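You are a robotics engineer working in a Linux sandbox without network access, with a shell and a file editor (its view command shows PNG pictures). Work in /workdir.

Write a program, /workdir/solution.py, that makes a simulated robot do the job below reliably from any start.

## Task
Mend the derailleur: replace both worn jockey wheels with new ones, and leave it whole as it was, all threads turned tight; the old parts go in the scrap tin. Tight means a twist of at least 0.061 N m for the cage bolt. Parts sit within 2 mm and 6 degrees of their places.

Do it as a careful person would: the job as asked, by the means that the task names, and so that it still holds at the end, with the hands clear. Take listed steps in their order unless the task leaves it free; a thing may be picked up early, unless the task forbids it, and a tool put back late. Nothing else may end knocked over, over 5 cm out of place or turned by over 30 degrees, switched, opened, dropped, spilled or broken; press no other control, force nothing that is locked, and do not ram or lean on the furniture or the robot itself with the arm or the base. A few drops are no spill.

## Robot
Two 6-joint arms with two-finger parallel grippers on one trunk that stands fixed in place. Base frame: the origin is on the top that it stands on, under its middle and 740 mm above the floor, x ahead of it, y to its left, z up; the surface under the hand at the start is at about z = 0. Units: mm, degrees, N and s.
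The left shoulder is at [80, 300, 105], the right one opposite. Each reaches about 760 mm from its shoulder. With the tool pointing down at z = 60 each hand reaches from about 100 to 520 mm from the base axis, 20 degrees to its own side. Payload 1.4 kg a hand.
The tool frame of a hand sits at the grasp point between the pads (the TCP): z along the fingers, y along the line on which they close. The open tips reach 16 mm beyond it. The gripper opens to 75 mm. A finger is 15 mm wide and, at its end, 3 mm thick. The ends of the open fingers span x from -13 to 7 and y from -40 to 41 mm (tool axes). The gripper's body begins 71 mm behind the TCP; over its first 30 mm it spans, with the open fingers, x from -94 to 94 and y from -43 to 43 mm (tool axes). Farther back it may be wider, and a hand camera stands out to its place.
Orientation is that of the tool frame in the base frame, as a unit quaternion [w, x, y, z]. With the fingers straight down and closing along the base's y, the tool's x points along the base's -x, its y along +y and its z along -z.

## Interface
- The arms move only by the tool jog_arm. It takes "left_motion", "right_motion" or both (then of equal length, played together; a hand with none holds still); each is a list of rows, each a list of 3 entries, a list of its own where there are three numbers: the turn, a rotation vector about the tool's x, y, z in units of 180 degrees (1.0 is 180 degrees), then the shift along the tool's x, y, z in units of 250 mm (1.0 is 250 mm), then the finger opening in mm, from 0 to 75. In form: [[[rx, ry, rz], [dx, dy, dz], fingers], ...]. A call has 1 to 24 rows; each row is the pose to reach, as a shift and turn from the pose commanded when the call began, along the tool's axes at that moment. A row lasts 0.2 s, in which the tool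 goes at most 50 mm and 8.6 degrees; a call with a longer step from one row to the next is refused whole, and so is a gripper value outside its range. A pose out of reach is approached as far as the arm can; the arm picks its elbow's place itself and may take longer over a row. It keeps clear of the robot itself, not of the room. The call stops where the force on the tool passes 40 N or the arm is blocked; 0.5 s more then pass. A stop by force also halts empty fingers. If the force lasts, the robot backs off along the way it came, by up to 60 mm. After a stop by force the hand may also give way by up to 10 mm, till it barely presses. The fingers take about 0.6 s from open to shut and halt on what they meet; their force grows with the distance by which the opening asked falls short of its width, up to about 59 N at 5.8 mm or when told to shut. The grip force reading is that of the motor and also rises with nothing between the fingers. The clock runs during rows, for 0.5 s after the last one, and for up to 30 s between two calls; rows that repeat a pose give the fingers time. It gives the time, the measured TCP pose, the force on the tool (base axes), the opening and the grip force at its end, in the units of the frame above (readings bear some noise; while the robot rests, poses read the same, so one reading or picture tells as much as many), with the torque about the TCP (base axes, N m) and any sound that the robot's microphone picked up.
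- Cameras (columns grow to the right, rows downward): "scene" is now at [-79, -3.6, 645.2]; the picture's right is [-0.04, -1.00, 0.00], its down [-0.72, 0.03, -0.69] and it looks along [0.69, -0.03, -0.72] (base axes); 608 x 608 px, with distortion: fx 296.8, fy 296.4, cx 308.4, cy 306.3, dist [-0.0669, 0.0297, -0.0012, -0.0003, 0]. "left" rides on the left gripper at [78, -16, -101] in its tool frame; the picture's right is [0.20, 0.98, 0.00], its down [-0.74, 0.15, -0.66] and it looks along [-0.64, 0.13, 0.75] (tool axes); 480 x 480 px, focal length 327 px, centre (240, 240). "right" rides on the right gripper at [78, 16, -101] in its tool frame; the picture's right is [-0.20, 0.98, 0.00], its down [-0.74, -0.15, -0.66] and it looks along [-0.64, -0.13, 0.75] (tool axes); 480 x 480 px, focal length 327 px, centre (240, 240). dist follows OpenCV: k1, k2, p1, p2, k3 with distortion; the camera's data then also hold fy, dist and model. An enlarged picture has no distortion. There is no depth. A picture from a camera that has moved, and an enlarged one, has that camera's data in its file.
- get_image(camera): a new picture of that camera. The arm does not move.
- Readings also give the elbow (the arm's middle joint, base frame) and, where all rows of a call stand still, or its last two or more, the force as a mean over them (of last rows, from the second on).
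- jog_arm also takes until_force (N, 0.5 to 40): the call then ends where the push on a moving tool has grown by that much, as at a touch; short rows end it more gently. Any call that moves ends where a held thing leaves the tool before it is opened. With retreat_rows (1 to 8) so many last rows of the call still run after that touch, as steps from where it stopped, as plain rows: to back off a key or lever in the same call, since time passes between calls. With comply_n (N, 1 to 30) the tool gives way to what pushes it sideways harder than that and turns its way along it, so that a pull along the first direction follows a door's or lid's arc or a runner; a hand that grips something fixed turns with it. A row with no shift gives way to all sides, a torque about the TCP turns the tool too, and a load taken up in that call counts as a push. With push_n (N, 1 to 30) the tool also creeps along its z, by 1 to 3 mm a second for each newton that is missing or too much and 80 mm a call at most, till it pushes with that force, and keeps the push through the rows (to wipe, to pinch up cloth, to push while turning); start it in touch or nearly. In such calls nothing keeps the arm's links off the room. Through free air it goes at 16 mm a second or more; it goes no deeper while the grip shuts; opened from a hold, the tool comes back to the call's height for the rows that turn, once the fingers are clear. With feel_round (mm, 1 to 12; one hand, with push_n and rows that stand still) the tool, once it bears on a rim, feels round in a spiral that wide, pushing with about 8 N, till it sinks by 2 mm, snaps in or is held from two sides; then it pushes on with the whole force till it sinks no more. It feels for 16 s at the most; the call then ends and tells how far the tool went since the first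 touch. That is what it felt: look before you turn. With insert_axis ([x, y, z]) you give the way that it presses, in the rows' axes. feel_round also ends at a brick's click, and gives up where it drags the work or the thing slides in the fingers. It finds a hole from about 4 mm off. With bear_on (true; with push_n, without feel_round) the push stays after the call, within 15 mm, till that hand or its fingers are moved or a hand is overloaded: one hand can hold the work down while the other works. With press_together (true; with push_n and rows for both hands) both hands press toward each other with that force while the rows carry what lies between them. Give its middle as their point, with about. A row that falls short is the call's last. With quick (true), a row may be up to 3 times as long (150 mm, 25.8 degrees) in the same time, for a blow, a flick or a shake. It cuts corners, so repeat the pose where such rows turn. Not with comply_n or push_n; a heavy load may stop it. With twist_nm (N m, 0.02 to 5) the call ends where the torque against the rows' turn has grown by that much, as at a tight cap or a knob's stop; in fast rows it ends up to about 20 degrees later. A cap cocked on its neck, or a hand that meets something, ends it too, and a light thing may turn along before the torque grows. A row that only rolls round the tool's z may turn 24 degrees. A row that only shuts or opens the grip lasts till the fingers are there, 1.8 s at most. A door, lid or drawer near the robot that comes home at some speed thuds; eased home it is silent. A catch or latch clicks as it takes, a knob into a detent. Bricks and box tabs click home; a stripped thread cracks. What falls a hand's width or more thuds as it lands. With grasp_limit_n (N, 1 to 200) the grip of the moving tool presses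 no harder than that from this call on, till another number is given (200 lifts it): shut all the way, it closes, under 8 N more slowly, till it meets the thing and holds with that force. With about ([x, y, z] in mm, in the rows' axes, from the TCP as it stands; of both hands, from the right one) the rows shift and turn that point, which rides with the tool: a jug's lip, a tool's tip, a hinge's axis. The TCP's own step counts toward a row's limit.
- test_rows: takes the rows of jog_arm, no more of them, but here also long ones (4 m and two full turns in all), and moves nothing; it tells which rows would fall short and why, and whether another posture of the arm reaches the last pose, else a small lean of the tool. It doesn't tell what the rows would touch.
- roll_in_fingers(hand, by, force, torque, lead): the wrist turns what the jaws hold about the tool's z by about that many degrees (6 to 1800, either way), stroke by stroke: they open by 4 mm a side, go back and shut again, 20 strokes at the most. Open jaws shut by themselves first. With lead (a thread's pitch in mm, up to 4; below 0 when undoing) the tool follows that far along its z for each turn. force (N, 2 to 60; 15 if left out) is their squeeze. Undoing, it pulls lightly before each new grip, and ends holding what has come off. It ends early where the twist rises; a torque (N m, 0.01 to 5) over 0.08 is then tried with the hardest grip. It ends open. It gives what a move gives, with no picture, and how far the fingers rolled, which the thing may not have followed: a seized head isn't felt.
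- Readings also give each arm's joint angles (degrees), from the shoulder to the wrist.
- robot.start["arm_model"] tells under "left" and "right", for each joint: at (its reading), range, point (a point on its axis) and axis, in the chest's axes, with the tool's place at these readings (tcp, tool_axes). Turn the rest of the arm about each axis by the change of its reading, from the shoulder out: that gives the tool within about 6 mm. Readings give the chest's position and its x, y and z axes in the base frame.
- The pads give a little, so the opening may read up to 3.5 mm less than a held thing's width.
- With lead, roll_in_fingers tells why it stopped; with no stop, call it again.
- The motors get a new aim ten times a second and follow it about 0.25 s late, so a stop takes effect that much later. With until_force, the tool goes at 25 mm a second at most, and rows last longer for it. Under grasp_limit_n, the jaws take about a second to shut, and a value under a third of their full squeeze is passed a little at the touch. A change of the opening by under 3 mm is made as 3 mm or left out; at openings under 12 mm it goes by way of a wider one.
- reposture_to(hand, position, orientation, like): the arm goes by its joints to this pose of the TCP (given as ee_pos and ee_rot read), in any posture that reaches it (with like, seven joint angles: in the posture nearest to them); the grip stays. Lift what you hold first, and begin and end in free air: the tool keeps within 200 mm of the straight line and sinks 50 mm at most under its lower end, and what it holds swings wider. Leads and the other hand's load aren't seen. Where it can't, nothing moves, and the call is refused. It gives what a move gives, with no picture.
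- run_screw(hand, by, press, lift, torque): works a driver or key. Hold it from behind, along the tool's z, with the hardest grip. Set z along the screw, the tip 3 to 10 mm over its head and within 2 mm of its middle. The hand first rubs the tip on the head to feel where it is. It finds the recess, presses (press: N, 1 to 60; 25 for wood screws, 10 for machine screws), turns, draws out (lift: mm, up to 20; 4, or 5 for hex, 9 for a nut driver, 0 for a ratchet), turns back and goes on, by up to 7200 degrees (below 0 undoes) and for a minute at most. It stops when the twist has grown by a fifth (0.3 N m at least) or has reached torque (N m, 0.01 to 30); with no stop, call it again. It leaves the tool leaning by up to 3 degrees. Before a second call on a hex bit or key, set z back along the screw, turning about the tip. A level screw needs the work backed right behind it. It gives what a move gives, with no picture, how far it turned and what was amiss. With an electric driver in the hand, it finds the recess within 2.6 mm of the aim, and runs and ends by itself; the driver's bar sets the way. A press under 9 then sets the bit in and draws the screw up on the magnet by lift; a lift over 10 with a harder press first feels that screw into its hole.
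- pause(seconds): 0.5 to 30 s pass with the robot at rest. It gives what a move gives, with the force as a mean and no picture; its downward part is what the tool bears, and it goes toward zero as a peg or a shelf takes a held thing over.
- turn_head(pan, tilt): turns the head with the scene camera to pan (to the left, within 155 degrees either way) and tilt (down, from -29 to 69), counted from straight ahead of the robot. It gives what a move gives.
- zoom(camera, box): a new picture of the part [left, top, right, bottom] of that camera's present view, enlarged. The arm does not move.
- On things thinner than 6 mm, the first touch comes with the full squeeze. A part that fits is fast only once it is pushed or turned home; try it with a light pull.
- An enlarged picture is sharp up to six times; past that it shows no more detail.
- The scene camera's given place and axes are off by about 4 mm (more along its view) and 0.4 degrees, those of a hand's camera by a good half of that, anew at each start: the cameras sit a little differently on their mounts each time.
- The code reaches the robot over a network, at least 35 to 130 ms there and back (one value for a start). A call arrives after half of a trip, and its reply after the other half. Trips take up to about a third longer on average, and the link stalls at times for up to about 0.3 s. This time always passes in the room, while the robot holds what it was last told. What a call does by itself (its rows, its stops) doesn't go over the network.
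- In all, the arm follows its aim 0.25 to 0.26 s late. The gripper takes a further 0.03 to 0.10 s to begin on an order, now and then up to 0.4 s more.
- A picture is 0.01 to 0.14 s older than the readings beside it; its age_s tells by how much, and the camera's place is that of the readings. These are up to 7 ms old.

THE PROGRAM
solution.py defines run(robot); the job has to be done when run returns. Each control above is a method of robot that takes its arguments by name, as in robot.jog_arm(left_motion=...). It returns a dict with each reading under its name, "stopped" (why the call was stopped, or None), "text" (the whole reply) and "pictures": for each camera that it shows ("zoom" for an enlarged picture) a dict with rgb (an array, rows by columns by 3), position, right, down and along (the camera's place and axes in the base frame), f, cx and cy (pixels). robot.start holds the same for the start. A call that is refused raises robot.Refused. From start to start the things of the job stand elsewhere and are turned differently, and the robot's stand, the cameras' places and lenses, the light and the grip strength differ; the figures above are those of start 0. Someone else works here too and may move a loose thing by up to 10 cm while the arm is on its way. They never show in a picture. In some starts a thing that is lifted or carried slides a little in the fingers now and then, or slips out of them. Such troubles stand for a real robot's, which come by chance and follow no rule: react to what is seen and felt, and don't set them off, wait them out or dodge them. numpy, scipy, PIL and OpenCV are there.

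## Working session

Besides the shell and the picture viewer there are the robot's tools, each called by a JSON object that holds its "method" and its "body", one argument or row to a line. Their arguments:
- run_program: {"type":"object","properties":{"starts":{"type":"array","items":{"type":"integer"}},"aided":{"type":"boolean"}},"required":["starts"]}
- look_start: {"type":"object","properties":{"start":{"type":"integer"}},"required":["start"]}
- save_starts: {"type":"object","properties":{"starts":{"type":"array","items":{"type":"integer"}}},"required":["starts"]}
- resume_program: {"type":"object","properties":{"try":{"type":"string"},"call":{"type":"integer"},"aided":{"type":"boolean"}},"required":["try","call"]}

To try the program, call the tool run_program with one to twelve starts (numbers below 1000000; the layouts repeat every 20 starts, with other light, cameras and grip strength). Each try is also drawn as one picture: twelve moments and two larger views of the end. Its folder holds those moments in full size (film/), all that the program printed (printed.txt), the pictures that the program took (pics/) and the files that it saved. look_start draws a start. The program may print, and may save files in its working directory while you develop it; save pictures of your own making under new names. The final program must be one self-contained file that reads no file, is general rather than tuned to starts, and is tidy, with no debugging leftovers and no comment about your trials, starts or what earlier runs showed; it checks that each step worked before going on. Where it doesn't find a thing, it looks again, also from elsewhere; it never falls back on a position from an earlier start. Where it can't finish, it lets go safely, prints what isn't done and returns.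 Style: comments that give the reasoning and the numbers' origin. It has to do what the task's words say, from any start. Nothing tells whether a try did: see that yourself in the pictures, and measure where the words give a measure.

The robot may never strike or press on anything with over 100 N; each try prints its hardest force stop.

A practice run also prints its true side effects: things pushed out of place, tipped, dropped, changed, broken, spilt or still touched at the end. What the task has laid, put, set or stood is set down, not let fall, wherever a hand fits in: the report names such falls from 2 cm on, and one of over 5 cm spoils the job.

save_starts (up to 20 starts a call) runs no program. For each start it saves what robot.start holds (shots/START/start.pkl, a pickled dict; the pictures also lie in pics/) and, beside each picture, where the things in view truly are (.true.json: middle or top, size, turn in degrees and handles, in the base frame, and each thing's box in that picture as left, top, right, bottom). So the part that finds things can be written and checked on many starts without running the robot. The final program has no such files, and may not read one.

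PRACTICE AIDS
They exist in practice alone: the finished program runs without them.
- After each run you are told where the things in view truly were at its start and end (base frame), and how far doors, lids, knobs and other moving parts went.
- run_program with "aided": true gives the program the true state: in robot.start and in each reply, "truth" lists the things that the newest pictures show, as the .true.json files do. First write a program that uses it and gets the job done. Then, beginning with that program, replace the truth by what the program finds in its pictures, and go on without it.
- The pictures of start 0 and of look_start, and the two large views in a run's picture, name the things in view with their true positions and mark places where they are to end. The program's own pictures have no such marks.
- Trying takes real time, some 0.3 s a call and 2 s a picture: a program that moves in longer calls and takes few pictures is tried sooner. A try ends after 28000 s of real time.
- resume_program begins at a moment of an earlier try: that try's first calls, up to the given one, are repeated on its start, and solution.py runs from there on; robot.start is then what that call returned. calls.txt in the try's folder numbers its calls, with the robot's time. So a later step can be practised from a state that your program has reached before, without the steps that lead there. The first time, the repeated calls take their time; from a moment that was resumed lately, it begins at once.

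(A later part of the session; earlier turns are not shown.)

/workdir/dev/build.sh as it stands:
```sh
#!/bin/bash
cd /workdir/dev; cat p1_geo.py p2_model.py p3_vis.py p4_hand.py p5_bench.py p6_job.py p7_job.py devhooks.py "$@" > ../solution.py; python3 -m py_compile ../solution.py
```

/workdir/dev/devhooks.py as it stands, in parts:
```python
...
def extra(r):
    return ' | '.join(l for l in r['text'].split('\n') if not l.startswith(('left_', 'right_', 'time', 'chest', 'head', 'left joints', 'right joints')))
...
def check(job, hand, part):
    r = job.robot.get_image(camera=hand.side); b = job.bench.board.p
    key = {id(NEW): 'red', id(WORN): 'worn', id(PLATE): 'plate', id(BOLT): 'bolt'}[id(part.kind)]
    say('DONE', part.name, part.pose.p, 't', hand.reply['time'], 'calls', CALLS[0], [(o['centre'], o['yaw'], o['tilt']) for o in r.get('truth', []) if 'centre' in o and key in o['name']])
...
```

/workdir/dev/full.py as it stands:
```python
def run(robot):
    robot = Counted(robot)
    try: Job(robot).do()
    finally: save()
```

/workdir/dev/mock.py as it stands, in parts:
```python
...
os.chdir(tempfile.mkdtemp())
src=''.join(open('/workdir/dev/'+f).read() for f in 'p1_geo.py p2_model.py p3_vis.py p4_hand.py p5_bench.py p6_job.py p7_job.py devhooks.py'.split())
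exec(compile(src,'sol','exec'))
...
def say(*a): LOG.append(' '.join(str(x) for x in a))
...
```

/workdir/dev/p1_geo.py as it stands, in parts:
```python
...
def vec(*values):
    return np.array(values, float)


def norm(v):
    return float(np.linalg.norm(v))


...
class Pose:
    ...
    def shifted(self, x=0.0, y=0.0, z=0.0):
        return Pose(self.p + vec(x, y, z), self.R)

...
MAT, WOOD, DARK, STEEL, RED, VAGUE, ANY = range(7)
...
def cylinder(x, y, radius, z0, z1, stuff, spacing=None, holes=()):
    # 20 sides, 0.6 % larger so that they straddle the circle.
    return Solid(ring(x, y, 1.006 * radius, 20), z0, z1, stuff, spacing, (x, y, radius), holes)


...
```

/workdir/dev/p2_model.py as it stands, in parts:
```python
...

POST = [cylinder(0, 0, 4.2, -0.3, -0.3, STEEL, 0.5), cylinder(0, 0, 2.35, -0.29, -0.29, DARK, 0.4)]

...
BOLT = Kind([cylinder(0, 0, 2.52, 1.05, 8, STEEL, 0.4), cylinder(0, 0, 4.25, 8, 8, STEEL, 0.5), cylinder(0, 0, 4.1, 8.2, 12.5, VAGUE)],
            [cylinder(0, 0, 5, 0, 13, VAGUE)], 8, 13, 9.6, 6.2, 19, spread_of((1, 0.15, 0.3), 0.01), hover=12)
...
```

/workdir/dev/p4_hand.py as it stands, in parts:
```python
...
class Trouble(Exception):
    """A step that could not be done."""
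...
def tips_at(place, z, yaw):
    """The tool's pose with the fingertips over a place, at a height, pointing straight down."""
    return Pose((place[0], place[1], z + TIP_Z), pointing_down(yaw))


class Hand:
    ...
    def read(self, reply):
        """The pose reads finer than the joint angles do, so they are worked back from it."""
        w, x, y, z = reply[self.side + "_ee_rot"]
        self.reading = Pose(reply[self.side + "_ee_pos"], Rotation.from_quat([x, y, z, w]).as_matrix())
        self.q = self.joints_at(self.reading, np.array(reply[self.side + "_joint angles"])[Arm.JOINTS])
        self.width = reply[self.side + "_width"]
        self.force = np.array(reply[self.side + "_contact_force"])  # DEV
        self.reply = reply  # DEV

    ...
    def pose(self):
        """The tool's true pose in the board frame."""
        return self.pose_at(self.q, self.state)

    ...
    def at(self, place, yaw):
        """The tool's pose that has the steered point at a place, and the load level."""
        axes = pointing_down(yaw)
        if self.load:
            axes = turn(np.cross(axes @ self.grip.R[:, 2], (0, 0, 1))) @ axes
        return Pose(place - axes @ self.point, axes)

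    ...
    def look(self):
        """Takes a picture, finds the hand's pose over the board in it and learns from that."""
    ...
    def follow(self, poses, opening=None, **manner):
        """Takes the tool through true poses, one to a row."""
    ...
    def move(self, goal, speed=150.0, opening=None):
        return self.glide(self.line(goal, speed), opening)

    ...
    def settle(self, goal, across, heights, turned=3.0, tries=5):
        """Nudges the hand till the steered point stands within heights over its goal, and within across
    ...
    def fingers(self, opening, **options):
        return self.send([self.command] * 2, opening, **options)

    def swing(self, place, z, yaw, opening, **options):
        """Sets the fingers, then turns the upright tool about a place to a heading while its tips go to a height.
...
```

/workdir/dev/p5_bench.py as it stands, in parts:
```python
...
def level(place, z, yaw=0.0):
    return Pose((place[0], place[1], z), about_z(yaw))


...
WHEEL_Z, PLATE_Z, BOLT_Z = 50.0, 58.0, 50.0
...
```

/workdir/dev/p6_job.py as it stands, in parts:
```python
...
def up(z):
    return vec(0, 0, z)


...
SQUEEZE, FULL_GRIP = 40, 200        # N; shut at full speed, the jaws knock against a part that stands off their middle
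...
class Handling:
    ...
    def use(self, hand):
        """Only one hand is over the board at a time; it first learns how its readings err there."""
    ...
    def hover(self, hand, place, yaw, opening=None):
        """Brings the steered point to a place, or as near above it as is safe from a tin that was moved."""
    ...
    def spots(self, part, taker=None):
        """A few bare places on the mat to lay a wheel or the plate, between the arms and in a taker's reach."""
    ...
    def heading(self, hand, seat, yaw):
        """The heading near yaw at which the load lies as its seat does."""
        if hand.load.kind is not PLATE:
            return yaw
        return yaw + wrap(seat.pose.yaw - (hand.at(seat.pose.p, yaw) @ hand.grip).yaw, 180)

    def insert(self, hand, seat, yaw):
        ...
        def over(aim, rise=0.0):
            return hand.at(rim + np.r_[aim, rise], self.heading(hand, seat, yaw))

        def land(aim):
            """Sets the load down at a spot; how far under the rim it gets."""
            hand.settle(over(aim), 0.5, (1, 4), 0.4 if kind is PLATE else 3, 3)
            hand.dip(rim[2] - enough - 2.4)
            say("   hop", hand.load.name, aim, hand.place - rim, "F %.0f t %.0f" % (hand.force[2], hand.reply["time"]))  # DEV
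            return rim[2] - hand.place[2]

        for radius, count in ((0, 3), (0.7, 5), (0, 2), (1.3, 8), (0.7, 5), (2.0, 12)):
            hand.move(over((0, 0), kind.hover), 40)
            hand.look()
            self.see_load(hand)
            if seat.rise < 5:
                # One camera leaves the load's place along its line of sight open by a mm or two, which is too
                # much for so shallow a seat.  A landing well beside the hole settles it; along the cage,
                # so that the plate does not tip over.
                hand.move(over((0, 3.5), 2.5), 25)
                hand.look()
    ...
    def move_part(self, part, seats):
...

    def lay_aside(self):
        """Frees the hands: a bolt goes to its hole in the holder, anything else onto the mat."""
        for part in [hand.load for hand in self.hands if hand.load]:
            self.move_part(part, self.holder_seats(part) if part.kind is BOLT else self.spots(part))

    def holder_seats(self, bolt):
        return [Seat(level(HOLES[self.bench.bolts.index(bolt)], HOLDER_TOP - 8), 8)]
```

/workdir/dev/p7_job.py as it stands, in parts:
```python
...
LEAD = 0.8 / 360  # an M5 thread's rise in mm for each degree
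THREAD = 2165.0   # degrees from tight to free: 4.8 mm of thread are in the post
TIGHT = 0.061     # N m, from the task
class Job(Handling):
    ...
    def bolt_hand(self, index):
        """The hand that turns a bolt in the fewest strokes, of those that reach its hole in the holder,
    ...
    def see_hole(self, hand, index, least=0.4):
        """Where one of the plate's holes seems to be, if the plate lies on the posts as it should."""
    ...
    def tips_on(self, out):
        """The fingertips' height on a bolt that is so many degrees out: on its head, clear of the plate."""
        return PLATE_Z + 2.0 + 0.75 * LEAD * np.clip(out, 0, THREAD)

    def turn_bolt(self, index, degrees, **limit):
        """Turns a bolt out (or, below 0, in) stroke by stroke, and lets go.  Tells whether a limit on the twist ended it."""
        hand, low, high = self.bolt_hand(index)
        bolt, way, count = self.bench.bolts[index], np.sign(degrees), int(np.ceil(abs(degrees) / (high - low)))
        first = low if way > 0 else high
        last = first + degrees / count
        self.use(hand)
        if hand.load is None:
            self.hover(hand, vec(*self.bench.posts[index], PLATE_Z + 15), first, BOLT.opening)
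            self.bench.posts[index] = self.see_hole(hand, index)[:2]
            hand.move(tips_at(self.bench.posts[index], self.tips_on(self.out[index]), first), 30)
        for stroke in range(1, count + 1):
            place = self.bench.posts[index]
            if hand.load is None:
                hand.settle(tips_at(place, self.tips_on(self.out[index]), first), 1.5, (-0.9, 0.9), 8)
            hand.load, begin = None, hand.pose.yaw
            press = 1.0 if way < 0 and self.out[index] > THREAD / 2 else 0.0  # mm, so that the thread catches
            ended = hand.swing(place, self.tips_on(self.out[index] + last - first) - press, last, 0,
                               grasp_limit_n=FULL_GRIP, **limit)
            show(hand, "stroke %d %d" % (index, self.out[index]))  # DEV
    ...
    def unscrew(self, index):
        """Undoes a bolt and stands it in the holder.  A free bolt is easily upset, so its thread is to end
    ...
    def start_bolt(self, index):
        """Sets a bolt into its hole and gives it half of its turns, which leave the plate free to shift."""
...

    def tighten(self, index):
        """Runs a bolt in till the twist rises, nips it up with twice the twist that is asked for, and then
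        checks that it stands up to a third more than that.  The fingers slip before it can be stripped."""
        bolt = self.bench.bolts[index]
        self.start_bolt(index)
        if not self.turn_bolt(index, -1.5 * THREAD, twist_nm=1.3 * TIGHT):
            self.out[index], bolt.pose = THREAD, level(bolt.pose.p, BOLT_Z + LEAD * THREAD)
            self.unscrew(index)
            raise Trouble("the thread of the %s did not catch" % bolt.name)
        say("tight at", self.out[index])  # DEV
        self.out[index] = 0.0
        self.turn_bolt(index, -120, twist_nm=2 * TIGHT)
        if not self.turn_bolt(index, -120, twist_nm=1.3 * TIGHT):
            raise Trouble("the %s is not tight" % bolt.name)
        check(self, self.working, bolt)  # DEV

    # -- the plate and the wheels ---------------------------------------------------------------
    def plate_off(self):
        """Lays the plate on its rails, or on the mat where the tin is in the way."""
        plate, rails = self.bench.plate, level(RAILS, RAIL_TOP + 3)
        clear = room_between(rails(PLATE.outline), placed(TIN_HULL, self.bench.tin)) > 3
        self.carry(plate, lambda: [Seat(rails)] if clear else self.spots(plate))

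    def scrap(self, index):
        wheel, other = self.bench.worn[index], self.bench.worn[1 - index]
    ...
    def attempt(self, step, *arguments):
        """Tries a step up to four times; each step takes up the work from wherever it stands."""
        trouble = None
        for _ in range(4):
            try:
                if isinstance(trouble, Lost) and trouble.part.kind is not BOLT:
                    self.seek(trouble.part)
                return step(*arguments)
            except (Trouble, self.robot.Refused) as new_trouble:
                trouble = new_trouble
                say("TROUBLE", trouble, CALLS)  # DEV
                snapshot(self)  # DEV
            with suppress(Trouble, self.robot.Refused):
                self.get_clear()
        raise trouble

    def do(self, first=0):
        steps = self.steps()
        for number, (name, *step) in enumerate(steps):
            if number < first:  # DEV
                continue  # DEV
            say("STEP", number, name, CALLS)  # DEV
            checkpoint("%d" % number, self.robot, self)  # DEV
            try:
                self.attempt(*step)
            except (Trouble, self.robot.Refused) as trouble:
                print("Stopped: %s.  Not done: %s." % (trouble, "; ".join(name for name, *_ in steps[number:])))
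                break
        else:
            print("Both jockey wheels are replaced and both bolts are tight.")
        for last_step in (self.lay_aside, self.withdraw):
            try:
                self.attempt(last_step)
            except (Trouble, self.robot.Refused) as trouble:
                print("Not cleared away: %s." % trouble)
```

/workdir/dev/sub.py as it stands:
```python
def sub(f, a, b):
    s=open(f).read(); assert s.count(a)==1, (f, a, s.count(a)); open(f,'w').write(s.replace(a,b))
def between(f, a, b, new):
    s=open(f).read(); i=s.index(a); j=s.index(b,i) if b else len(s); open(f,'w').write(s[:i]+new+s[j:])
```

```bash
cd /workdir; python3 - <<'E'
import glob,re,numpy as np
rows=[]
for f in sorted(glob.glob('runs/03[2356]_*/dev.txt')):
    for l in open(f):
        m=re.match(r'\s+fit (\d+) held (.*?) (\d+) ([\d.]+) \[.*moved \[(.*?)\] \[(.*?)\]',l)
        if m:
            d=np.array(m[5].split(),float); r=np.array(m[6].split(),float)
            rows.append((f.split('/')[1],m[1],m[2],float(m[4]),d,r))
print(len(rows))
for r in rows:
    if np.linalg.norm(r[4])>1.8 or np.linalg.norm(r[5][:2])>4 or r[3]<0.6: print(r)
E
grep -h "^TROUBLE" runs/03[2356]_*/dev.txt | sed 's/\[.*//' | sort | uniq -c
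```

```text
741
('032_start20', '23', 'right worn wheel', 0.44, array([-0.03, -0.07,  0.35]), array([ 0.36, -0.14, -4.43]))
('032_start20', '25', 'left worn wheel', 0.52, array([-0.57, -0.3 , -0.26]), array([-0.23,  0.13, -4.76]))
('032_start20', '42', 'cage plate', 0.59, array([-0.09, -0.04,  0.1 ]), array([-0.02, -0.12,  0.06]))
('032_start21', '24', 'right worn wheel', 0.31, array([ 0.09, -0.3 ,  0.24]), array([ 0.02, -2.3 , -3.59]))
('032_start21', '26', 'left worn wheel', 0.22, array([ 1.59, -0.57,  0.31]), array([-0.43,  1.58, -1.55]))
('032_start26', '27', 'right worn wheel', 0.25, array([-0.35, -0.15,  0.1 ]), array([ 0.5 , -0.41, -4.24]))
('032_start26', '29', 'left worn wheel', 0.21, array([-0.22, -1.89,  0.16]), array([ 0.09, -0.13, -0.59]))
('032_start32', '23', 'right worn wheel', 0.43, array([ 0.38, -0.45,  0.08]), array([-0.03, -0.03, -4.78]))
('032_start32', '25', 'left worn wheel', 0.36, array([-0.5 , -0.38,  0.03]), array([-0.03,  0.92, -4.58]))
('032_start33', '25', 'right worn wheel', 0.58, array([ 0.2 ,  0.67, -1.1 ]), array([-0.55,  0.04, -1.09]))
('032_start33', '27', 'left worn wheel', 0.48, array([ 0.48,  0.27, -1.03]), array([-0.51,  0.11, -0.78]))
('032_start33', '33', 'right new wheel', 0.89, array([-0.09, -0.06,  0.33]), array([ 2.42, -3.43, -0.52]))
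('032_start33', '36', 'right new wheel', 0.69, array([0.08, 0.01, 0.21]), array([ 5.47, -6.66, -1.21]))
('032_start33', '37', 'right new wheel', 0.76, array([-0.19, -0.06,  0.65]), array([ 3.48, -5.03, -0.99]))
('032_start33', '42', 'left new wheel', 0.89, array([-1.19, -1.57,  2.21]), array([-1.31,  0.95,  0.15]))
('032_start33', '65', 'left cage bolt', 1.0, array([ 1.3 , -1.23, -0.27]), array([ 0., -0., -0.]))
('032_start38', '24', 'right worn wheel', 0.31, array([-0.23, -0.24,  0.27]), array([-0.  , -2.23, -4.22]))
('032_start38', '26', 'left worn wheel', 0.36, array([-0.25, -0.5 , -0.05]), array([ 0.29, -1.29, -4.35]))
('032_start38', '31', 'right new wheel', 0.87, array([-1.24, -0.83,  2.37]), array([-0.66,  1.19,  0.18]))
('033_start47', '29', 'left worn wheel', 0.26, array([-0.86,  0.06, -0.02]), array([-0.11, -0.35, -4.25]))
('033_start47', '54', 'right cage bolt', 1.0, array([-2.15,  2.33,  0.51]), array([-0.,  0.,  0.]))
('033_start49', '26', 'left worn wheel', 0.26, array([ 0.26, -0.31,  0.31]), array([ 0.37,  0.73, -1.38]))
('033_start52', '24', 'right worn wheel', 0.25, array([-0.01,  0.15,  0.05]), array([0.06, 0.55, 1.4 ]))
('033_start52', '26', 'left worn wheel', 0.39, array([-0.62, -0.31, -0.12]), array([ 0.03,  0.87, -5.92]))
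('033_start52', '41', 'left new wheel', 0.88, array([ 0.01, -0.01,  0.25]), array([ 2.9 , -2.85, -0.23]))
('033_start53', '26', 'left worn wheel', 0.56, array([ 0.68, -0.3 , -0.62]), array([-0.22,  0.18, -4.65]))
('033_start54', '44', 'cage plate', 0.5, array([ 0.21,  1.09, -1.02]), array([3.93, 0.26, 0.41]))
('033_start54', '58', 'cage plate', 0.46, array([ 0.19,  1.06, -0.92]), array([3.78, 0.3 , 0.53]))
('033_start54', '72', 'cage plate', 0.46, array([ 0.22,  1.1 , -1.06]), array([3.52, 0.32, 0.63]))
('033_start55', '24', 'right worn wheel', 0.58, array([ 0.33, -0.39, -1.2 ]), array([ 0.05,  0.48, -5.59]))
('033_start55', '38', 'left new wheel', 0.85, array([0.01, 0.02, 0.24]), array([-4.47,  1.52, -0.01]))
('033_start58', '24', 'right worn wheel', 0.57, array([ 0.61, -0.6 , -0.97]), array([-0.09,  0.28, -5.88]))
('033_start58', '26', 'left worn wheel', 0.27, array([ 1.27, -2.77,  0.87]), array([-0.16,  2.76, -0.25]))
('035_start62', '24', 'right worn wheel', 0.58, array([-0.08, -0.11, -1.3 ]), array([ 0.11,  0.55, -4.27]))
('035_start62', '71', 'left new wheel', 0.66, array([-0.11, -0.61, -0.02]), array([-14.51,   5.83,  -2.43]))
('035_start64', '24', 'right worn wheel', 0.53, array([ 0.59, -0.09, -0.92]), array([-0.12,  0.27, -6.37]))
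('035_start64', '37', 'left new wheel', 0.92, array([-0.14, -0.56, -0.17]), array([ 4.66, -2.4 , -4.64]))
('035_start65', '33', 'right new wheel', 0.86, array([0.01, 0.01, 0.14]), array([-3.29,  2.35,  0.55]))
('035_start65', '35', 'right new wheel', 0.77, array([-0.02,  0.06,  0.26]), array([-3.86,  3.04,  0.66]))
('035_start65', '37', 'right new wheel', 0.79, array([ 0.06, -0.1 ,  0.33]), array([-4.45, -2.55,  1.53]))
('035_start65', '48', 'right new wheel', 0.76, array([-0.18,  0.27,  0.73]), array([-12.93,  -6.29,   1.37]))
('035_start68', '22', 'right cage bolt', 1.0, array([1.45, 1.37, 0.12]), array([-0.,  0., -0.]))
('035_start70', '24', 'right worn wheel', 0.56, array([ 0.06, -0.14, -1.03]), array([ 0.16,  0.69, -4.97]))
('035_start70', '26', 'left worn wheel', 0.27, array([ 0.16, -0.59, -0.37]), array([ 0.08, -0.81, -4.43]))
('035_start70', '65', 'left new wheel', 0.81, array([0.02, 0.18, 0.37]), array([-4.06, -0.15,  0.69]))
('035_start70', '77', 'left new wheel', 0.85, array([0.03, 0.1 , 0.39]), array([-4.56,  0.8 ,  0.61]))
('035_start70', '79', 'left new wheel', 0.79, array([ 0.  , -0.04,  0.08]), array([-3.9 , -2.98,  0.93]))
('035_start71', '27', 'left worn wheel', 0.54, array([-0.46, -0.88, -0.35]), array([ 0.05,  0.38, -5.8 ]))
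('035_start74', '27', 'left worn wheel', 0.24, array([0.43, 0.19, 0.04]), array([ 1.33,  0.85, -0.96]))
('035_start77', '26', 'right worn wheel', 0.51, array([-0.25, -0.69, -0.72]), array([ 0.14,  0.72, -6.21]))
('035_start77', '28', 'left worn wheel', 0.19, array([ 0.28, -0.08,  0.2 ]), array([-0.07,  1.62, -2.36]))
('035_start77', '66', 'left cage bolt', 0.81, array([-2.13,  2.17, -0.58]), array([ 0., -0.,  0.]))
('035_start77', '68', 'left cage bolt', 0.37, array([-2.29, -2.3 , -0.17]), array([ 0., -0.,  0.]))
('035_start77', '69', 'left cage bolt', 0.3, array([-2.46, -2.62, -0.23]), array([ 0., -0., -0.]))
('035_start77', '70', 'left cage bolt', 0.41, array([-2.42, -2.63, -0.25]), array([ 0., -0., -0.]))
('035_start77', '71', 'left cage bolt', 0.48, array([0.23, 0.17, 0.  ]), array([0., 0., 0.]))
('035_start77', '72', 'left cage bolt', 0.56, array([ 0.03,  0.03, -0.  ]), array([-0.,  0., -0.]))
('035_start77', '73', 'left cage bolt', 0.37, array([ 0.03, -0.04, -0.02]), array([ 0.,  0., -0.]))
('035_start77', '75', 'left cage bolt', 0.44, array([0.25, 0.24, 0.01]), array([ 0.,  0., -0.]))
('035_start77', '76', 'left cage bolt', 0.26, array([0.08, 0.11, 0.02]), array([-0., -0.,  0.]))
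('035_start77', '77', 'left cage bolt', 0.37, array([ 0.55,  0.33, -0.04]), array([ 0.,  0., -0.]))
('035_start77', '78', 'left cage bolt', 0.41, array([-0.05,  0.  ,  0.02]), array([-0., -0., -0.]))
('035_start77', '79', 'left cage bolt', 0.44, array([0.16, 0.14, 0.  ]), array([ 0.,  0., -0.]))
('035_start77', '80', 'left cage bolt', 0.26, array([0.38, 0.38, 0.03]), array([-0.,  0.,  0.]))
('035_start77', '82', 'left cage bolt', 0.44, array([-0.13, -0.2 , -0.03]), array([0., 0., 0.]))
('035_start77', '83', 'left cage bolt', 0.33, array([-0.21, -0.21, -0.02]), array([ 0., -0., -0.]))
('035_start77', '84', 'left cage bolt', 0.33, array([ 0.01, -0.02, -0.01]), array([ 0.,  0., -0.]))
('035_start77', '85', 'left cage bolt', 0.19, array([0.05, 0.05, 0.  ]), array([ 0.,  0., -0.]))
('035_start77', '86', 'left cage bolt', 0.4, array([-2.18, -2.19, -0.14]), array([ 0., -0., -0.]))
('035_start77', '87', 'left cage bolt', 0.33, array([-0.13, -0.19, -0.03]), array([ 0.,  0., -0.]))
('035_start77', '89', 'left cage bolt', 0.41, array([-0.24, -0.27, -0.03]), array([ 0.,  0., -0.]))
('035_start77', '90', 'left cage bolt', 0.33, array([0.1 , 0.11, 0.01]), array([-0., -0.,  0.]))
('035_start77', '91', 'left cage bolt', 0.37, array([0.2 , 0.26, 0.03]), array([-0., -0.,  0.]))
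('035_start77', '92', 'left cage bolt', 0.48, array([ 0.07,  0.  , -0.02]), array([ 0.,  0., -0.]))
('035_start77', '93', 'left cage bolt', 0.44, array([0.17, 0.14, 0.  ]), array([0., 0., 0.]))
('035_start77', '94', 'left cage bolt', 0.33, array([0.01, 0.1 , 0.03]), array([-0., -0.,  0.]))
('035_start77', '95', 'left cage bolt', 0.26, array([-0.43,  0.89, -0.05]), array([-0., -0., -0.]))
('035_start77', '96', 'left cage bolt', 0.16, array([-0.8 ,  1.62, -0.11]), array([-0., -0., -0.]))
('035_start77', '97', 'left cage bolt', 0.11, array([-0.3 ,  0.63, -0.04]), array([-0., -0., -0.]))
('035_start77', '98', 'left cage bolt', 0.23, array([-0.67,  1.41, -0.08]), array([-0.,  0., -0.]))
('035_start77', '99', 'left cage bolt', 0.24, array([-1.34,  2.73, -0.19]), array([-0., -0.,  0.]))
('035_start77', '100', 'left cage bolt', 0.2, array([-1.21,  2.46, -0.17]), array([-0., -0., -0.]))
('035_start77', '101', 'left cage bolt', 0.32, array([-0.84,  1.81, -0.09]), array([-0.,  0., -0.]))
('035_start77', '102', 'left cage bolt', 0.12, array([-1.06,  2.09, -0.15]), array([-0., -0., -0.]))
('035_start77', '103', 'left cage bolt', 0.26, array([ 0.32, -0.62,  0.05]), array([0., 0., 0.]))
('035_start77', '104', 'left cage bolt', 0.16, array([-1.03,  2.05, -0.14]), array([-0., -0., -0.]))
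('035_start77', '105', 'left cage bolt', 0.19, array([-0.27,  0.53, -0.04]), array([-0., -0., -0.]))
('035_start77', '106', 'left cage bolt', 0.26, array([-0.19,  0.4 , -0.02]), array([-0., -0., -0.]))
('035_start77', '107', 'left cage bolt', 0.15, array([-0.01,  0.01, -0.  ]), array([ 0., -0.,  0.]))
('035_start77', '108', 'left cage bolt', 0.26, array([ 0.22, -0.44,  0.03]), array([0., 0., 0.]))
('035_start77', '109', 'left cage bolt', 0.11, array([-0.17,  0.34, -0.02]), array([-0., -0., -0.]))
('035_start77', '110', 'left cage bolt', 0.19, array([ 0.13, -0.29,  0.01]), array([ 0., -0., -0.]))
('035_start77', '111', 'left cage bolt', 0.26, array([ 0.15, -0.32,  0.02]), array([ 0., -0.,  0.]))
('035_start77', '112', 'left cage bolt', 0.2, array([-1.33,  2.69, -0.2 ]), array([-0., -0., -0.]))
('035_start77', '113', 'left cage bolt', 0.15, array([-0.78,  1.55, -0.11]), array([-0., -0., -0.]))
('035_start77', '114', 'left cage bolt', 0.15, array([ 0.16, -0.28,  0.03]), array([ 0.,  0., -0.]))
('035_start77', '115', 'left cage bolt', 0.15, array([ 0.16, -0.36,  0.02]), array([ 0., -0.,  0.]))
('035_start77', '116', 'left cage bolt', 0.2, array([-1.05,  2.09, -0.16]), array([-0., -0.,  0.]))
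('035_start77', '117', 'left cage bolt', 0.19, array([ 0.04, -0.08,  0.01]), array([0., 0., 0.]))
('035_start77', '118', 'left cage bolt', 0.19, array([ 0.15, -0.24,  0.03]), array([ 0.,  0., -0.]))
('035_start79', '26', 'left worn wheel', 0.27, array([-2.7 ,  0.55,  0.05]), array([-0.07,  3.01, -0.55]))
('036_start82', '24', 'right worn wheel', 0.23, array([-1.56, -2.15,  0.15]), array([-0.02,  0.14, -0.39]))
('036_start85', '24', 'right worn wheel', 0.18, array([ 1.73, -1.46,  0.25]), array([ 0.21,  2.08, -2.08]))
('036_start85', '26', 'left worn wheel', 0.2, array([ 1.89, -0.79,  0.14]), array([-0.05,  1.35, -1.  ]))
('036_start90', '24', 'right worn wheel', 0.41, array([-0.29, -0.25, -0.33]), array([ 0.81,  0.56, -5.7 ]))
('036_start90', '26', 'left worn wheel', 0.27, array([-0.68,  2.02, -0.56]), array([ 0.01, -1.07, -0.97]))
('036_start90', '37', 'left new wheel', 0.89, array([-0.01, -0.02,  0.27]), array([-6.78,  3.14, -1.4 ]))
('036_start91', '22', 'cage plate', 0.71, array([-0.13,  0.08, -1.86]), array([0.5 , 0.16, 0.23]))
('036_start94', '27', 'left worn wheel', 0.39, array([ 0.3 ,  0.15, -0.24]), array([-0.75, -0.53, -5.73]))
('036_start96', '26', 'left worn wheel', 0.26, array([-1.63,  0.36, -0.1 ]), array([-0.06,  1.03,  0.17]))
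('036_start97', '27', 'left worn wheel', 0.22, array([-0.13, -1.88,  0.26]), array([ 0.09,  1.19, -1.11]))
('036_start99', '24', 'right worn wheel', 0.42, array([-0.56, -0.42, -0.1 ]), array([ 0.21,  1.33, -5.4 ]))
('036_start99', '26', 'left worn wheel', 0.57, array([-0.02, -0.74, -0.57]), array([-0.19,  0.06, -5.02]))
      3 TROUBLE the cage plate did not sit on its posts 
      1 TROUBLE the cage plate did not stay in its place 
      1 TROUBLE the cage plate does not go into its place 
      1 TROUBLE the cage plate is not on its posts 
      1 TROUBLE the fingers do not get down beside the left cage bolt 
      1 TROUBLE the fingers do not get down beside the left new wheel 
      2 TROUBLE the fingers do not get down beside the right cage bolt 
      1 TROUBLE the fingers do not get down beside the right new wheel 
     10 TROUBLE the left cage bolt does not go into its place 
      4 TROUBLE the left cage bolt is not between the fingers 
      1 TROUBLE the left cage bolt is not tight 
      1 TROUBLE the left hand was stopped in a stroke (stopped in row 3 (left hand): the held thing left the tool; the commanded pose is now the measured one) 
     10 TROUBLE the left new wheel does not go into its place 
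      1 TROUBLE the right cage bolt does not come free 
      7 TROUBLE the right cage bolt does not go into its place 
      5 TROUBLE the right new wheel does not go into its place 
      1 TROUBLE the scrap tin has been moved 
      6 TROUBLE the scrap tin seems to have been moved 
```

```bash
cd /workdir/dev; python3 - <<'E'
from sub import *
# 1. post height
sub('p2_model.py','POST = [cylinder(0, 0, 4.2, -0.3, -0.3, STEEL, 0.5), cylinder(0, 0, 2.35, -0.29, -0.29, DARK, 0.4)]',
'''# A post's end and its dark bore.  Their edges are broken, and show 0.9 mm under its top.
POST = [cylinder(0, 0, 4.2, -0.9, -0.9, STEEL, 0.5), cylinder(0, 0, 2.35, -0.89, -0.89, DARK, 0.4)]''')
# plate twist
sub('p6_job.py','''            return hand.at(rim + np.r_[aim, rise], self.heading(hand, seat, yaw))
''','''            return hand.at(rim + np.r_[aim, rise], self.heading(hand, seat, yaw) + skew)
''')
sub('p6_job.py','''        for radius, count in ((0, 3), (0.7, 5), (0, 2), (1.3, 8), (0.7, 5), (2.0, 12)):
''','''        # Rings of spots, each after a new look.  Half a degree of skew takes up all the play of the plate's two holes.
        for radius, count, skew in ((0, 3, 0), (0.7, 5, 0), (0, 3, 0.6), (0, 3, -0.6), (1.3, 8, 0),
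                                    (0.7, 5, 0.6), (0.7, 5, -0.6), (2.0, 12, 0)):
''')
sub('p4_hand.py','''        self.width = reply[self.side + "_width"]
''','''        self.width, self.twist = reply[self.side + "_width"], reply[self.side + "_wrist_torque"][2]
''')
# 2. tightness
sub('p7_job.py','''        if hand.load is None:
            self.hover(hand, vec(*self.bench.posts[index], PLATE_Z + 15), first, BOLT.opening)
            self.bench.posts[index] = self.see_hole(hand, index)[:2]
            hand.move(tips_at(self.bench.posts[index], self.tips_on(self.out[index]), first), 30)
        for stroke''','''        if hand.load is None:
            self.straddle(hand, index, first)
        for stroke''')
sub('p7_job.py','''    def turn_bolt(self, index, degrees, **limit):''','''    def straddle(self, hand, index, yaw):
        """Lowers the open fingers round a bolt's head."""
        self.hover(hand, vec(*self.bench.posts[index], PLATE_Z + 15), yaw, BOLT.opening)
        self.bench.posts[index] = self.see_hole(hand, index)[:2]
        hand.move(tips_at(self.bench.posts[index], self.tips_on(self.out[index]), yaw), 30)

    def turn_bolt(self, index, degrees, **limit):''')
between('p7_job.py','    def tighten(self, index):','    # -- the plate and the wheels','''    def twist_over(self, hand, index, yaws, opening):
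        """Turns the fingers from heading to heading about a bolt; the mean twist that is read against them."""
        place, z, twists = self.bench.posts[index], self.tips_on(self.out[index]), []
        hand.swing(place, z, yaws[0], BOLT.opening)
        hand.settle(tips_at(place, z, yaws[0]), 1.5, (-0.9, 0.9), 8)
        hand.fingers(opening, grasp_limit_n=FULL_GRIP)
        for begin, end in zip(yaws, yaws[1:]):
            hand.follow([tips_at(place, z, yaw) for yaw in np.linspace(begin, end, 4)[1:]], rest=False)
            twists.append(hand.twist)
        say("  twists", opening, np.array(twists), hand.width, extra(hand.reply))  # DEV
        if hand.width < BOLT.width / 2:
            raise Trouble("the %s is not between the fingers" % self.bench.bolts[index].name)
        hand.fingers(BOLT.opening)
        return np.mean(twists)

    def nip_up(self, index):
        """Turns a bolt on by a third of a turn, and gives the twist that it stood up to, less the wrist's friction
        in the same stroke with open fingers.  The pads slip at about 0.2 N m, so an M5 thread cannot strip."""
        hand, low, high = self.bolt_hand(index)
        yaws = np.linspace(high, max(low, high - 120), 9)  # eight readings, each with 0.025 N m of noise
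        self.use(hand)
        self.straddle(hand, index, high)
        friction = self.twist_over(hand, index, yaws, BOLT.opening)
        twist = self.twist_over(hand, index, yaws, 0) - friction
        hand.move(hand.pose.shifted(z=12), 40)
        say("nip up", index, "%.3f friction %.3f out %.0f" % (twist, friction, self.out[index]))  # DEV
        return twist

    def tighten(self, index):
        """Runs a bolt in till the twist rises, and nips it up.  The arm's own friction may end a run early,
        so this goes on till the twist that is asked for has been measured with a fifth to spare."""
        bolt = self.bench.bolts[index]
        self.start_bolt(index)
        for _ in range(6):
            if not self.turn_bolt(index, -1.5 * THREAD, twist_nm=1.3 * TIGHT):
                self.out[index], bolt.pose = THREAD, level(bolt.pose.p, BOLT_Z + LEAD * THREAD)
                self.unscrew(index)
                raise Trouble("the thread of the %s did not catch" % bolt.name)
            say("tight at", self.out[index])  # DEV
            twist = self.nip_up(index)
            if twist >= 1.2 * TIGHT:
                check(self, self.working, bolt)  # DEV
                return print("The %s stands up to %.3f N m." % (bolt.name, twist))
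        raise Trouble("the %s is not tight" % bolt.name)

''')
sub('p7_job.py','up to four times','up to five times')
sub('p7_job.py','        for _ in range(4):\n            try:','        for _ in range(5):\n            try:')
sub('p6_job.py','''    def lay_aside(self):
        """Frees the hands: a bolt goes to its hole in the holder, anything else onto the mat."""
        for part in [hand.load for hand in self.hands if hand.load]:
            self.move_part(part, self.holder_seats(part) if part.kind is BOLT else self.spots(part))
''','''    def lay_aside(self, holder=True):
        """Frees the hands: a bolt goes to its hole in the holder, anything else onto the mat."""
        for part in [hand.load for hand in self.hands if hand.load]:
            self.move_part(part, self.holder_seats(part) if part.kind is BOLT and holder else self.spots(part))
''')
sub('p7_job.py','''        for last_step in (self.lay_aside, self.withdraw):
            try:
                self.attempt(last_step)
''','''        for last_step in ((self.lay_aside, True), (self.lay_aside, False), (self.withdraw,)):
            try:
                self.attempt(*last_step)
''')
E
cat mock.py | head -80
```

```text
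"""Dry run of the whole logic on ideal kinematics, with the vision stubbed out; checks clearances."""
import sys, os, pickle, json, time, tempfile
os.chdir(tempfile.mkdtemp())
src=''.join(open('/workdir/dev/'+f).read() for f in 'p1_geo.py p2_model.py p3_vis.py p4_hand.py p5_bench.py p6_job.py p7_job.py devhooks.py'.split())
exec(compile(src,'sol','exec'))
LOG=[]
def say(*a): LOG.append(' '.join(str(x) for x in a))
def nothing(*a,**k): pass
note_look=note_fit=check=checkpoint=snapshot=note_send=nothing
class Refused(Exception): pass
class Mock:
    Refused=Refused
    def __init__(s,n):
        s.start=pickle.load(open(f'/workdir/shots/{n}/start.pkl','rb')); s.r={k:v for k,v in s.start.items()}; s.r['stopped']=None; s.r['text']=''
        T=json.load(open(f'/workdir/shots/{n}/pics/000_scene.true.json'))['things']
        s.board=Pose([*next(t for t in T if 'board' in t['name'])['centre'][:2],0])
        t=next(t for t in T if 'tin' in t['name'] and 'centre' in t and 'goal' not in t['name']); s.tin=level(s.board.inverse()(t['centre']),9,t['yaw']+90); s.worst={}
    def jog_arm(s,**k):
        side='left' if 'left_motion' in k else 'right'; h=next(h for h in s.job.hands if h.side==side); rows=k[side+'_motion']; assert len(rows)<=24
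        last=Pose(); q=h.q; lim=3 if k.get('quick') else 1
        for rot,sh,w in rows:
            p=Pose(np.array(sh)*250,turn(np.array(rot)*np.pi)); st=last.step_to(p); last=p
            assert norm(st[:3])<=50*lim and np.degrees(norm(st[3:]))<=8.6*lim, st
            c=h.command@p; q=h.joints_at(c,q); s.r['time']+=.2
            if h.arm.margins(q).min()<0: say('  !! joint range',q)
            t=h.pose_at(q,h.state); out=t(hand_outline(max(w,h.width) if w else h.width)[::3])
            for name,sol in (('tall',DRIVER+BEHIND),('tin',placed(TIN_WALLS,s.tin)),('fix',FIXTURES[1:]+DERAILLEUR)):
                d=room_between(out,sol)
                if d<s.worst.get(name,(99,))[0]: s.worst[name]=(round(d,1),s.step)
        s.r['time']+=.5
        if w==0 and not s.step.startswith('make'):
            tip=t(vec(0,0,15)); part=h.load or min(s.job.bench.parts,key=lambda p:norm(p.pose.p+up(p.kind.tips)-tip)); w=part.kind.width
        x,y,z,ww=Rotation.from_matrix(c.R).as_quat(); qq=np.insert(q,2,0)
        s.r.update({side+'_ee_pos':c.p,side+'_ee_rot':[ww,x,y,z],side+'_joint angles':qq,side+'_width':w})
        s.r['stopped']='torque' if 'twist_nm' in k and s.job.out[s.idx]<=0 else None
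        return dict(s.r)
def go(n):
    global find_mount, find_part
    find_mount=lambda pic,guess,w: Fit(guess,100,100)
    m=Mock(n); job=m.job=Job(m); B=job.bench; m.step=''; m.idx=0; del LOG[:]
    Hand.TRAIL=np.zeros(6)
    for h in job.hands: h.trail=Hand.TRAIL
    class V:
        def __init__(s,h): s.camera=h.pose@h.mount
        def colours(s,g): return np.ones((2,3,3))
    def look(h): h.seen_at=h.q.copy(); return V(h)
    Hand.look=look; Hand.zoom=lambda h,*a,**k:V(h)
    find_part=lambda v,shape,guess,*a,**k: Fit(guess,100,100)
    def survey(b): b.board=m.board; return 1
    def see_tin(b,v,guess=None):
        if m.step.startswith('make_room') and not guess: m.tin=m.tin.shifted(x=15)
        return m.tin,1.0
    Bench.survey=survey; Bench.see_tin=see_tin
    att=job.attempt
    sits=job.plate_sits; job.plate_sits=lambda h: sits(h) or True
    def attempt(step,*a):
        m.step=step.__name__+str(a); m.idx=a[0] if a else 0
        if step.__name__=='plate_off' and hasattr(m,'moved'): m.tin=m.moved
        return att(step,*a)
    job.attempt=attempt
    if 'HOOK' in globals(): HOOK(m,job)
    t=time.time(); job.do()
    print('== layout',n,'board',m.board.p,'tin',m.tin.p,m.tin.yaw,'robot time %.0f cpu %.0f'%(m.r['time'],time.time()-t),m.worst)
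    for l in LOG:
        if l.startswith(('choose','TROUBLE','  !!')) and len(sys.argv)<4 or l.startswith(('TROUBLE','  !!')) or l.startswith('bolt hand') and len(sys.argv)<3: print('  ',l[:200])
if __name__=='__main__':
    for n in sys.argv[1:]: go(int(n))
```

```bash
cd /workdir/dev; python3 - <<'E'
from sub import *
sub('p7_job.py','''            twist = self.nip_up(index)
            if twist >= 1.2 * TIGHT:
                check(self, self.working, bolt)  # DEV
                return print("The %s stands up to %.3f N m." % (bolt.name, twist))
        raise Trouble("the %s is not tight" % bolt.name)
''','''            twist = self.nip_up(index)
            if twist >= 1.2 * TIGHT:
                break
        else:
            raise Trouble("the %s is not tight" % bolt.name)
        if self.out[index] > THREAD / 3:
            raise Trouble("the %s jams before its head is down" % bolt.name)
        print("The %s stands up to %.3f N m." % (bolt.name, twist))
        check(self, self.working, bolt)  # DEV
''')
sub('p7_job.py','''        hand.move(hand.pose.shifted(z=12), 40)
        say("nip up"''','''        if twist < TIGHT / 2:  # the bolt has turned along
            self.out[index] += yaws[-1] - yaws[0]
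        hand.move(hand.pose.shifted(z=12), 40)
        say("nip up"''')
sub('mock.py',"side+'_width':w})","side+'_width':w, side+'_wrist_torque':[0,0,0.15*(w<10)]})")
E
cat > final.sh <<'E'
#!/bin/bash
# builds the tidy file
cd /workdir/dev; cat p0_doc.py p1_geo.py p2_model.py p3_vis.py p4_hand.py p5_bench.py p6_job.py p7_job.py p8_run.py | grep -v '# DEV$' | sed 's/def do(self, first=0):/def do(self):/' > ${1:-../solution.py}; python3 -m py_compile ${1:-../solution.py}
E
chmod +x final.sh
cat > p0_doc.py <<'E'
"""Replaces both jockey wheels of a derailleur that lies in its cradle on a job board.

The head's camera finds the board and the scrap tin.  The arms read some millimetres and degrees
wrong, so each hand is steered by its own camera, which finds its pose from the edges of the board's
fixtures before every fine move.  The two cage bolts are undone with the fingers and stood in their
holder, the cage plate is laid aside, the worn wheels go in the tin and the new ones onto the posts;
then the plate and the bolts go back, and the twist that each bolt stands up to is measured.

Every step checks its outcome, and is taken up again from where the work stands if that is amiss.
The sizes of the board, the parts and the fingers were measured in the robot's own pictures; only
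the sizes are known beforehand, and where things stand is found anew each time.
"""
E
cat > p8_run.py <<'E'


def run(robot):
    Job(robot).do()
E
./final.sh /tmp/final.py; python3 -m pyflakes /tmp/final.py 2>&1 | head; grep -n "say(\|note_\|show(\|check(\|CALLS\|\.force\|\.reply" /tmp/final.py; timeout 500 python3 mock.py 0 14 6 2>&1 | tail -20
```

```text
python3.13: No module named pyflakes
The left cage bolt stands up to 0.150 N m.
The right cage bolt stands up to 0.150 N m.
Both jockey wheels are replaced and both bolts are tight.
== layout 0 board [335. -55.   0.] tin [  45. -215.    9.] -0.0 robot time 946 cpu 52 {'tall': (11.1, 'fit_wheel(0,)'), 'tin': (8.0, 'scrap(0,)'), 'fix': (0.5, 'unscrew(1,)')}
The left cage bolt stands up to 0.150 N m.
The right cage bolt stands up to 0.150 N m.
Both jockey wheels are replaced and both bolts are tight.
== layout 14 board [285. -55.   0.] tin [ -10. -134.    9.] -5.0 robot time 947 cpu 53 {'tall': (-4.4, 'prepare()'), 'tin': (-1.2, 'make_room()'), 'fix': (0.5, 'unscrew(1,)')}
The left cage bolt stands up to 0.150 N m.
The right cage bolt stands up to 0.150 N m.
Both jockey wheels are replaced and both bolts are tight.
== layout 6 board [335.  45.   0.] tin [  45. -215.    9.] -0.0 robot time 973 cpu 46 {'tall': (11.1, 'fit_wheel(0,)'), 'tin': (8.1, 'scrap(1,)'), 'fix': (0.5, 'unscrew(0,)')}
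```

```bash
cd /workdir/dev; mkdir -p bak6; cp p*.py devhooks.py bak6/; ./build.sh full.py
```

```text
(no output)
```

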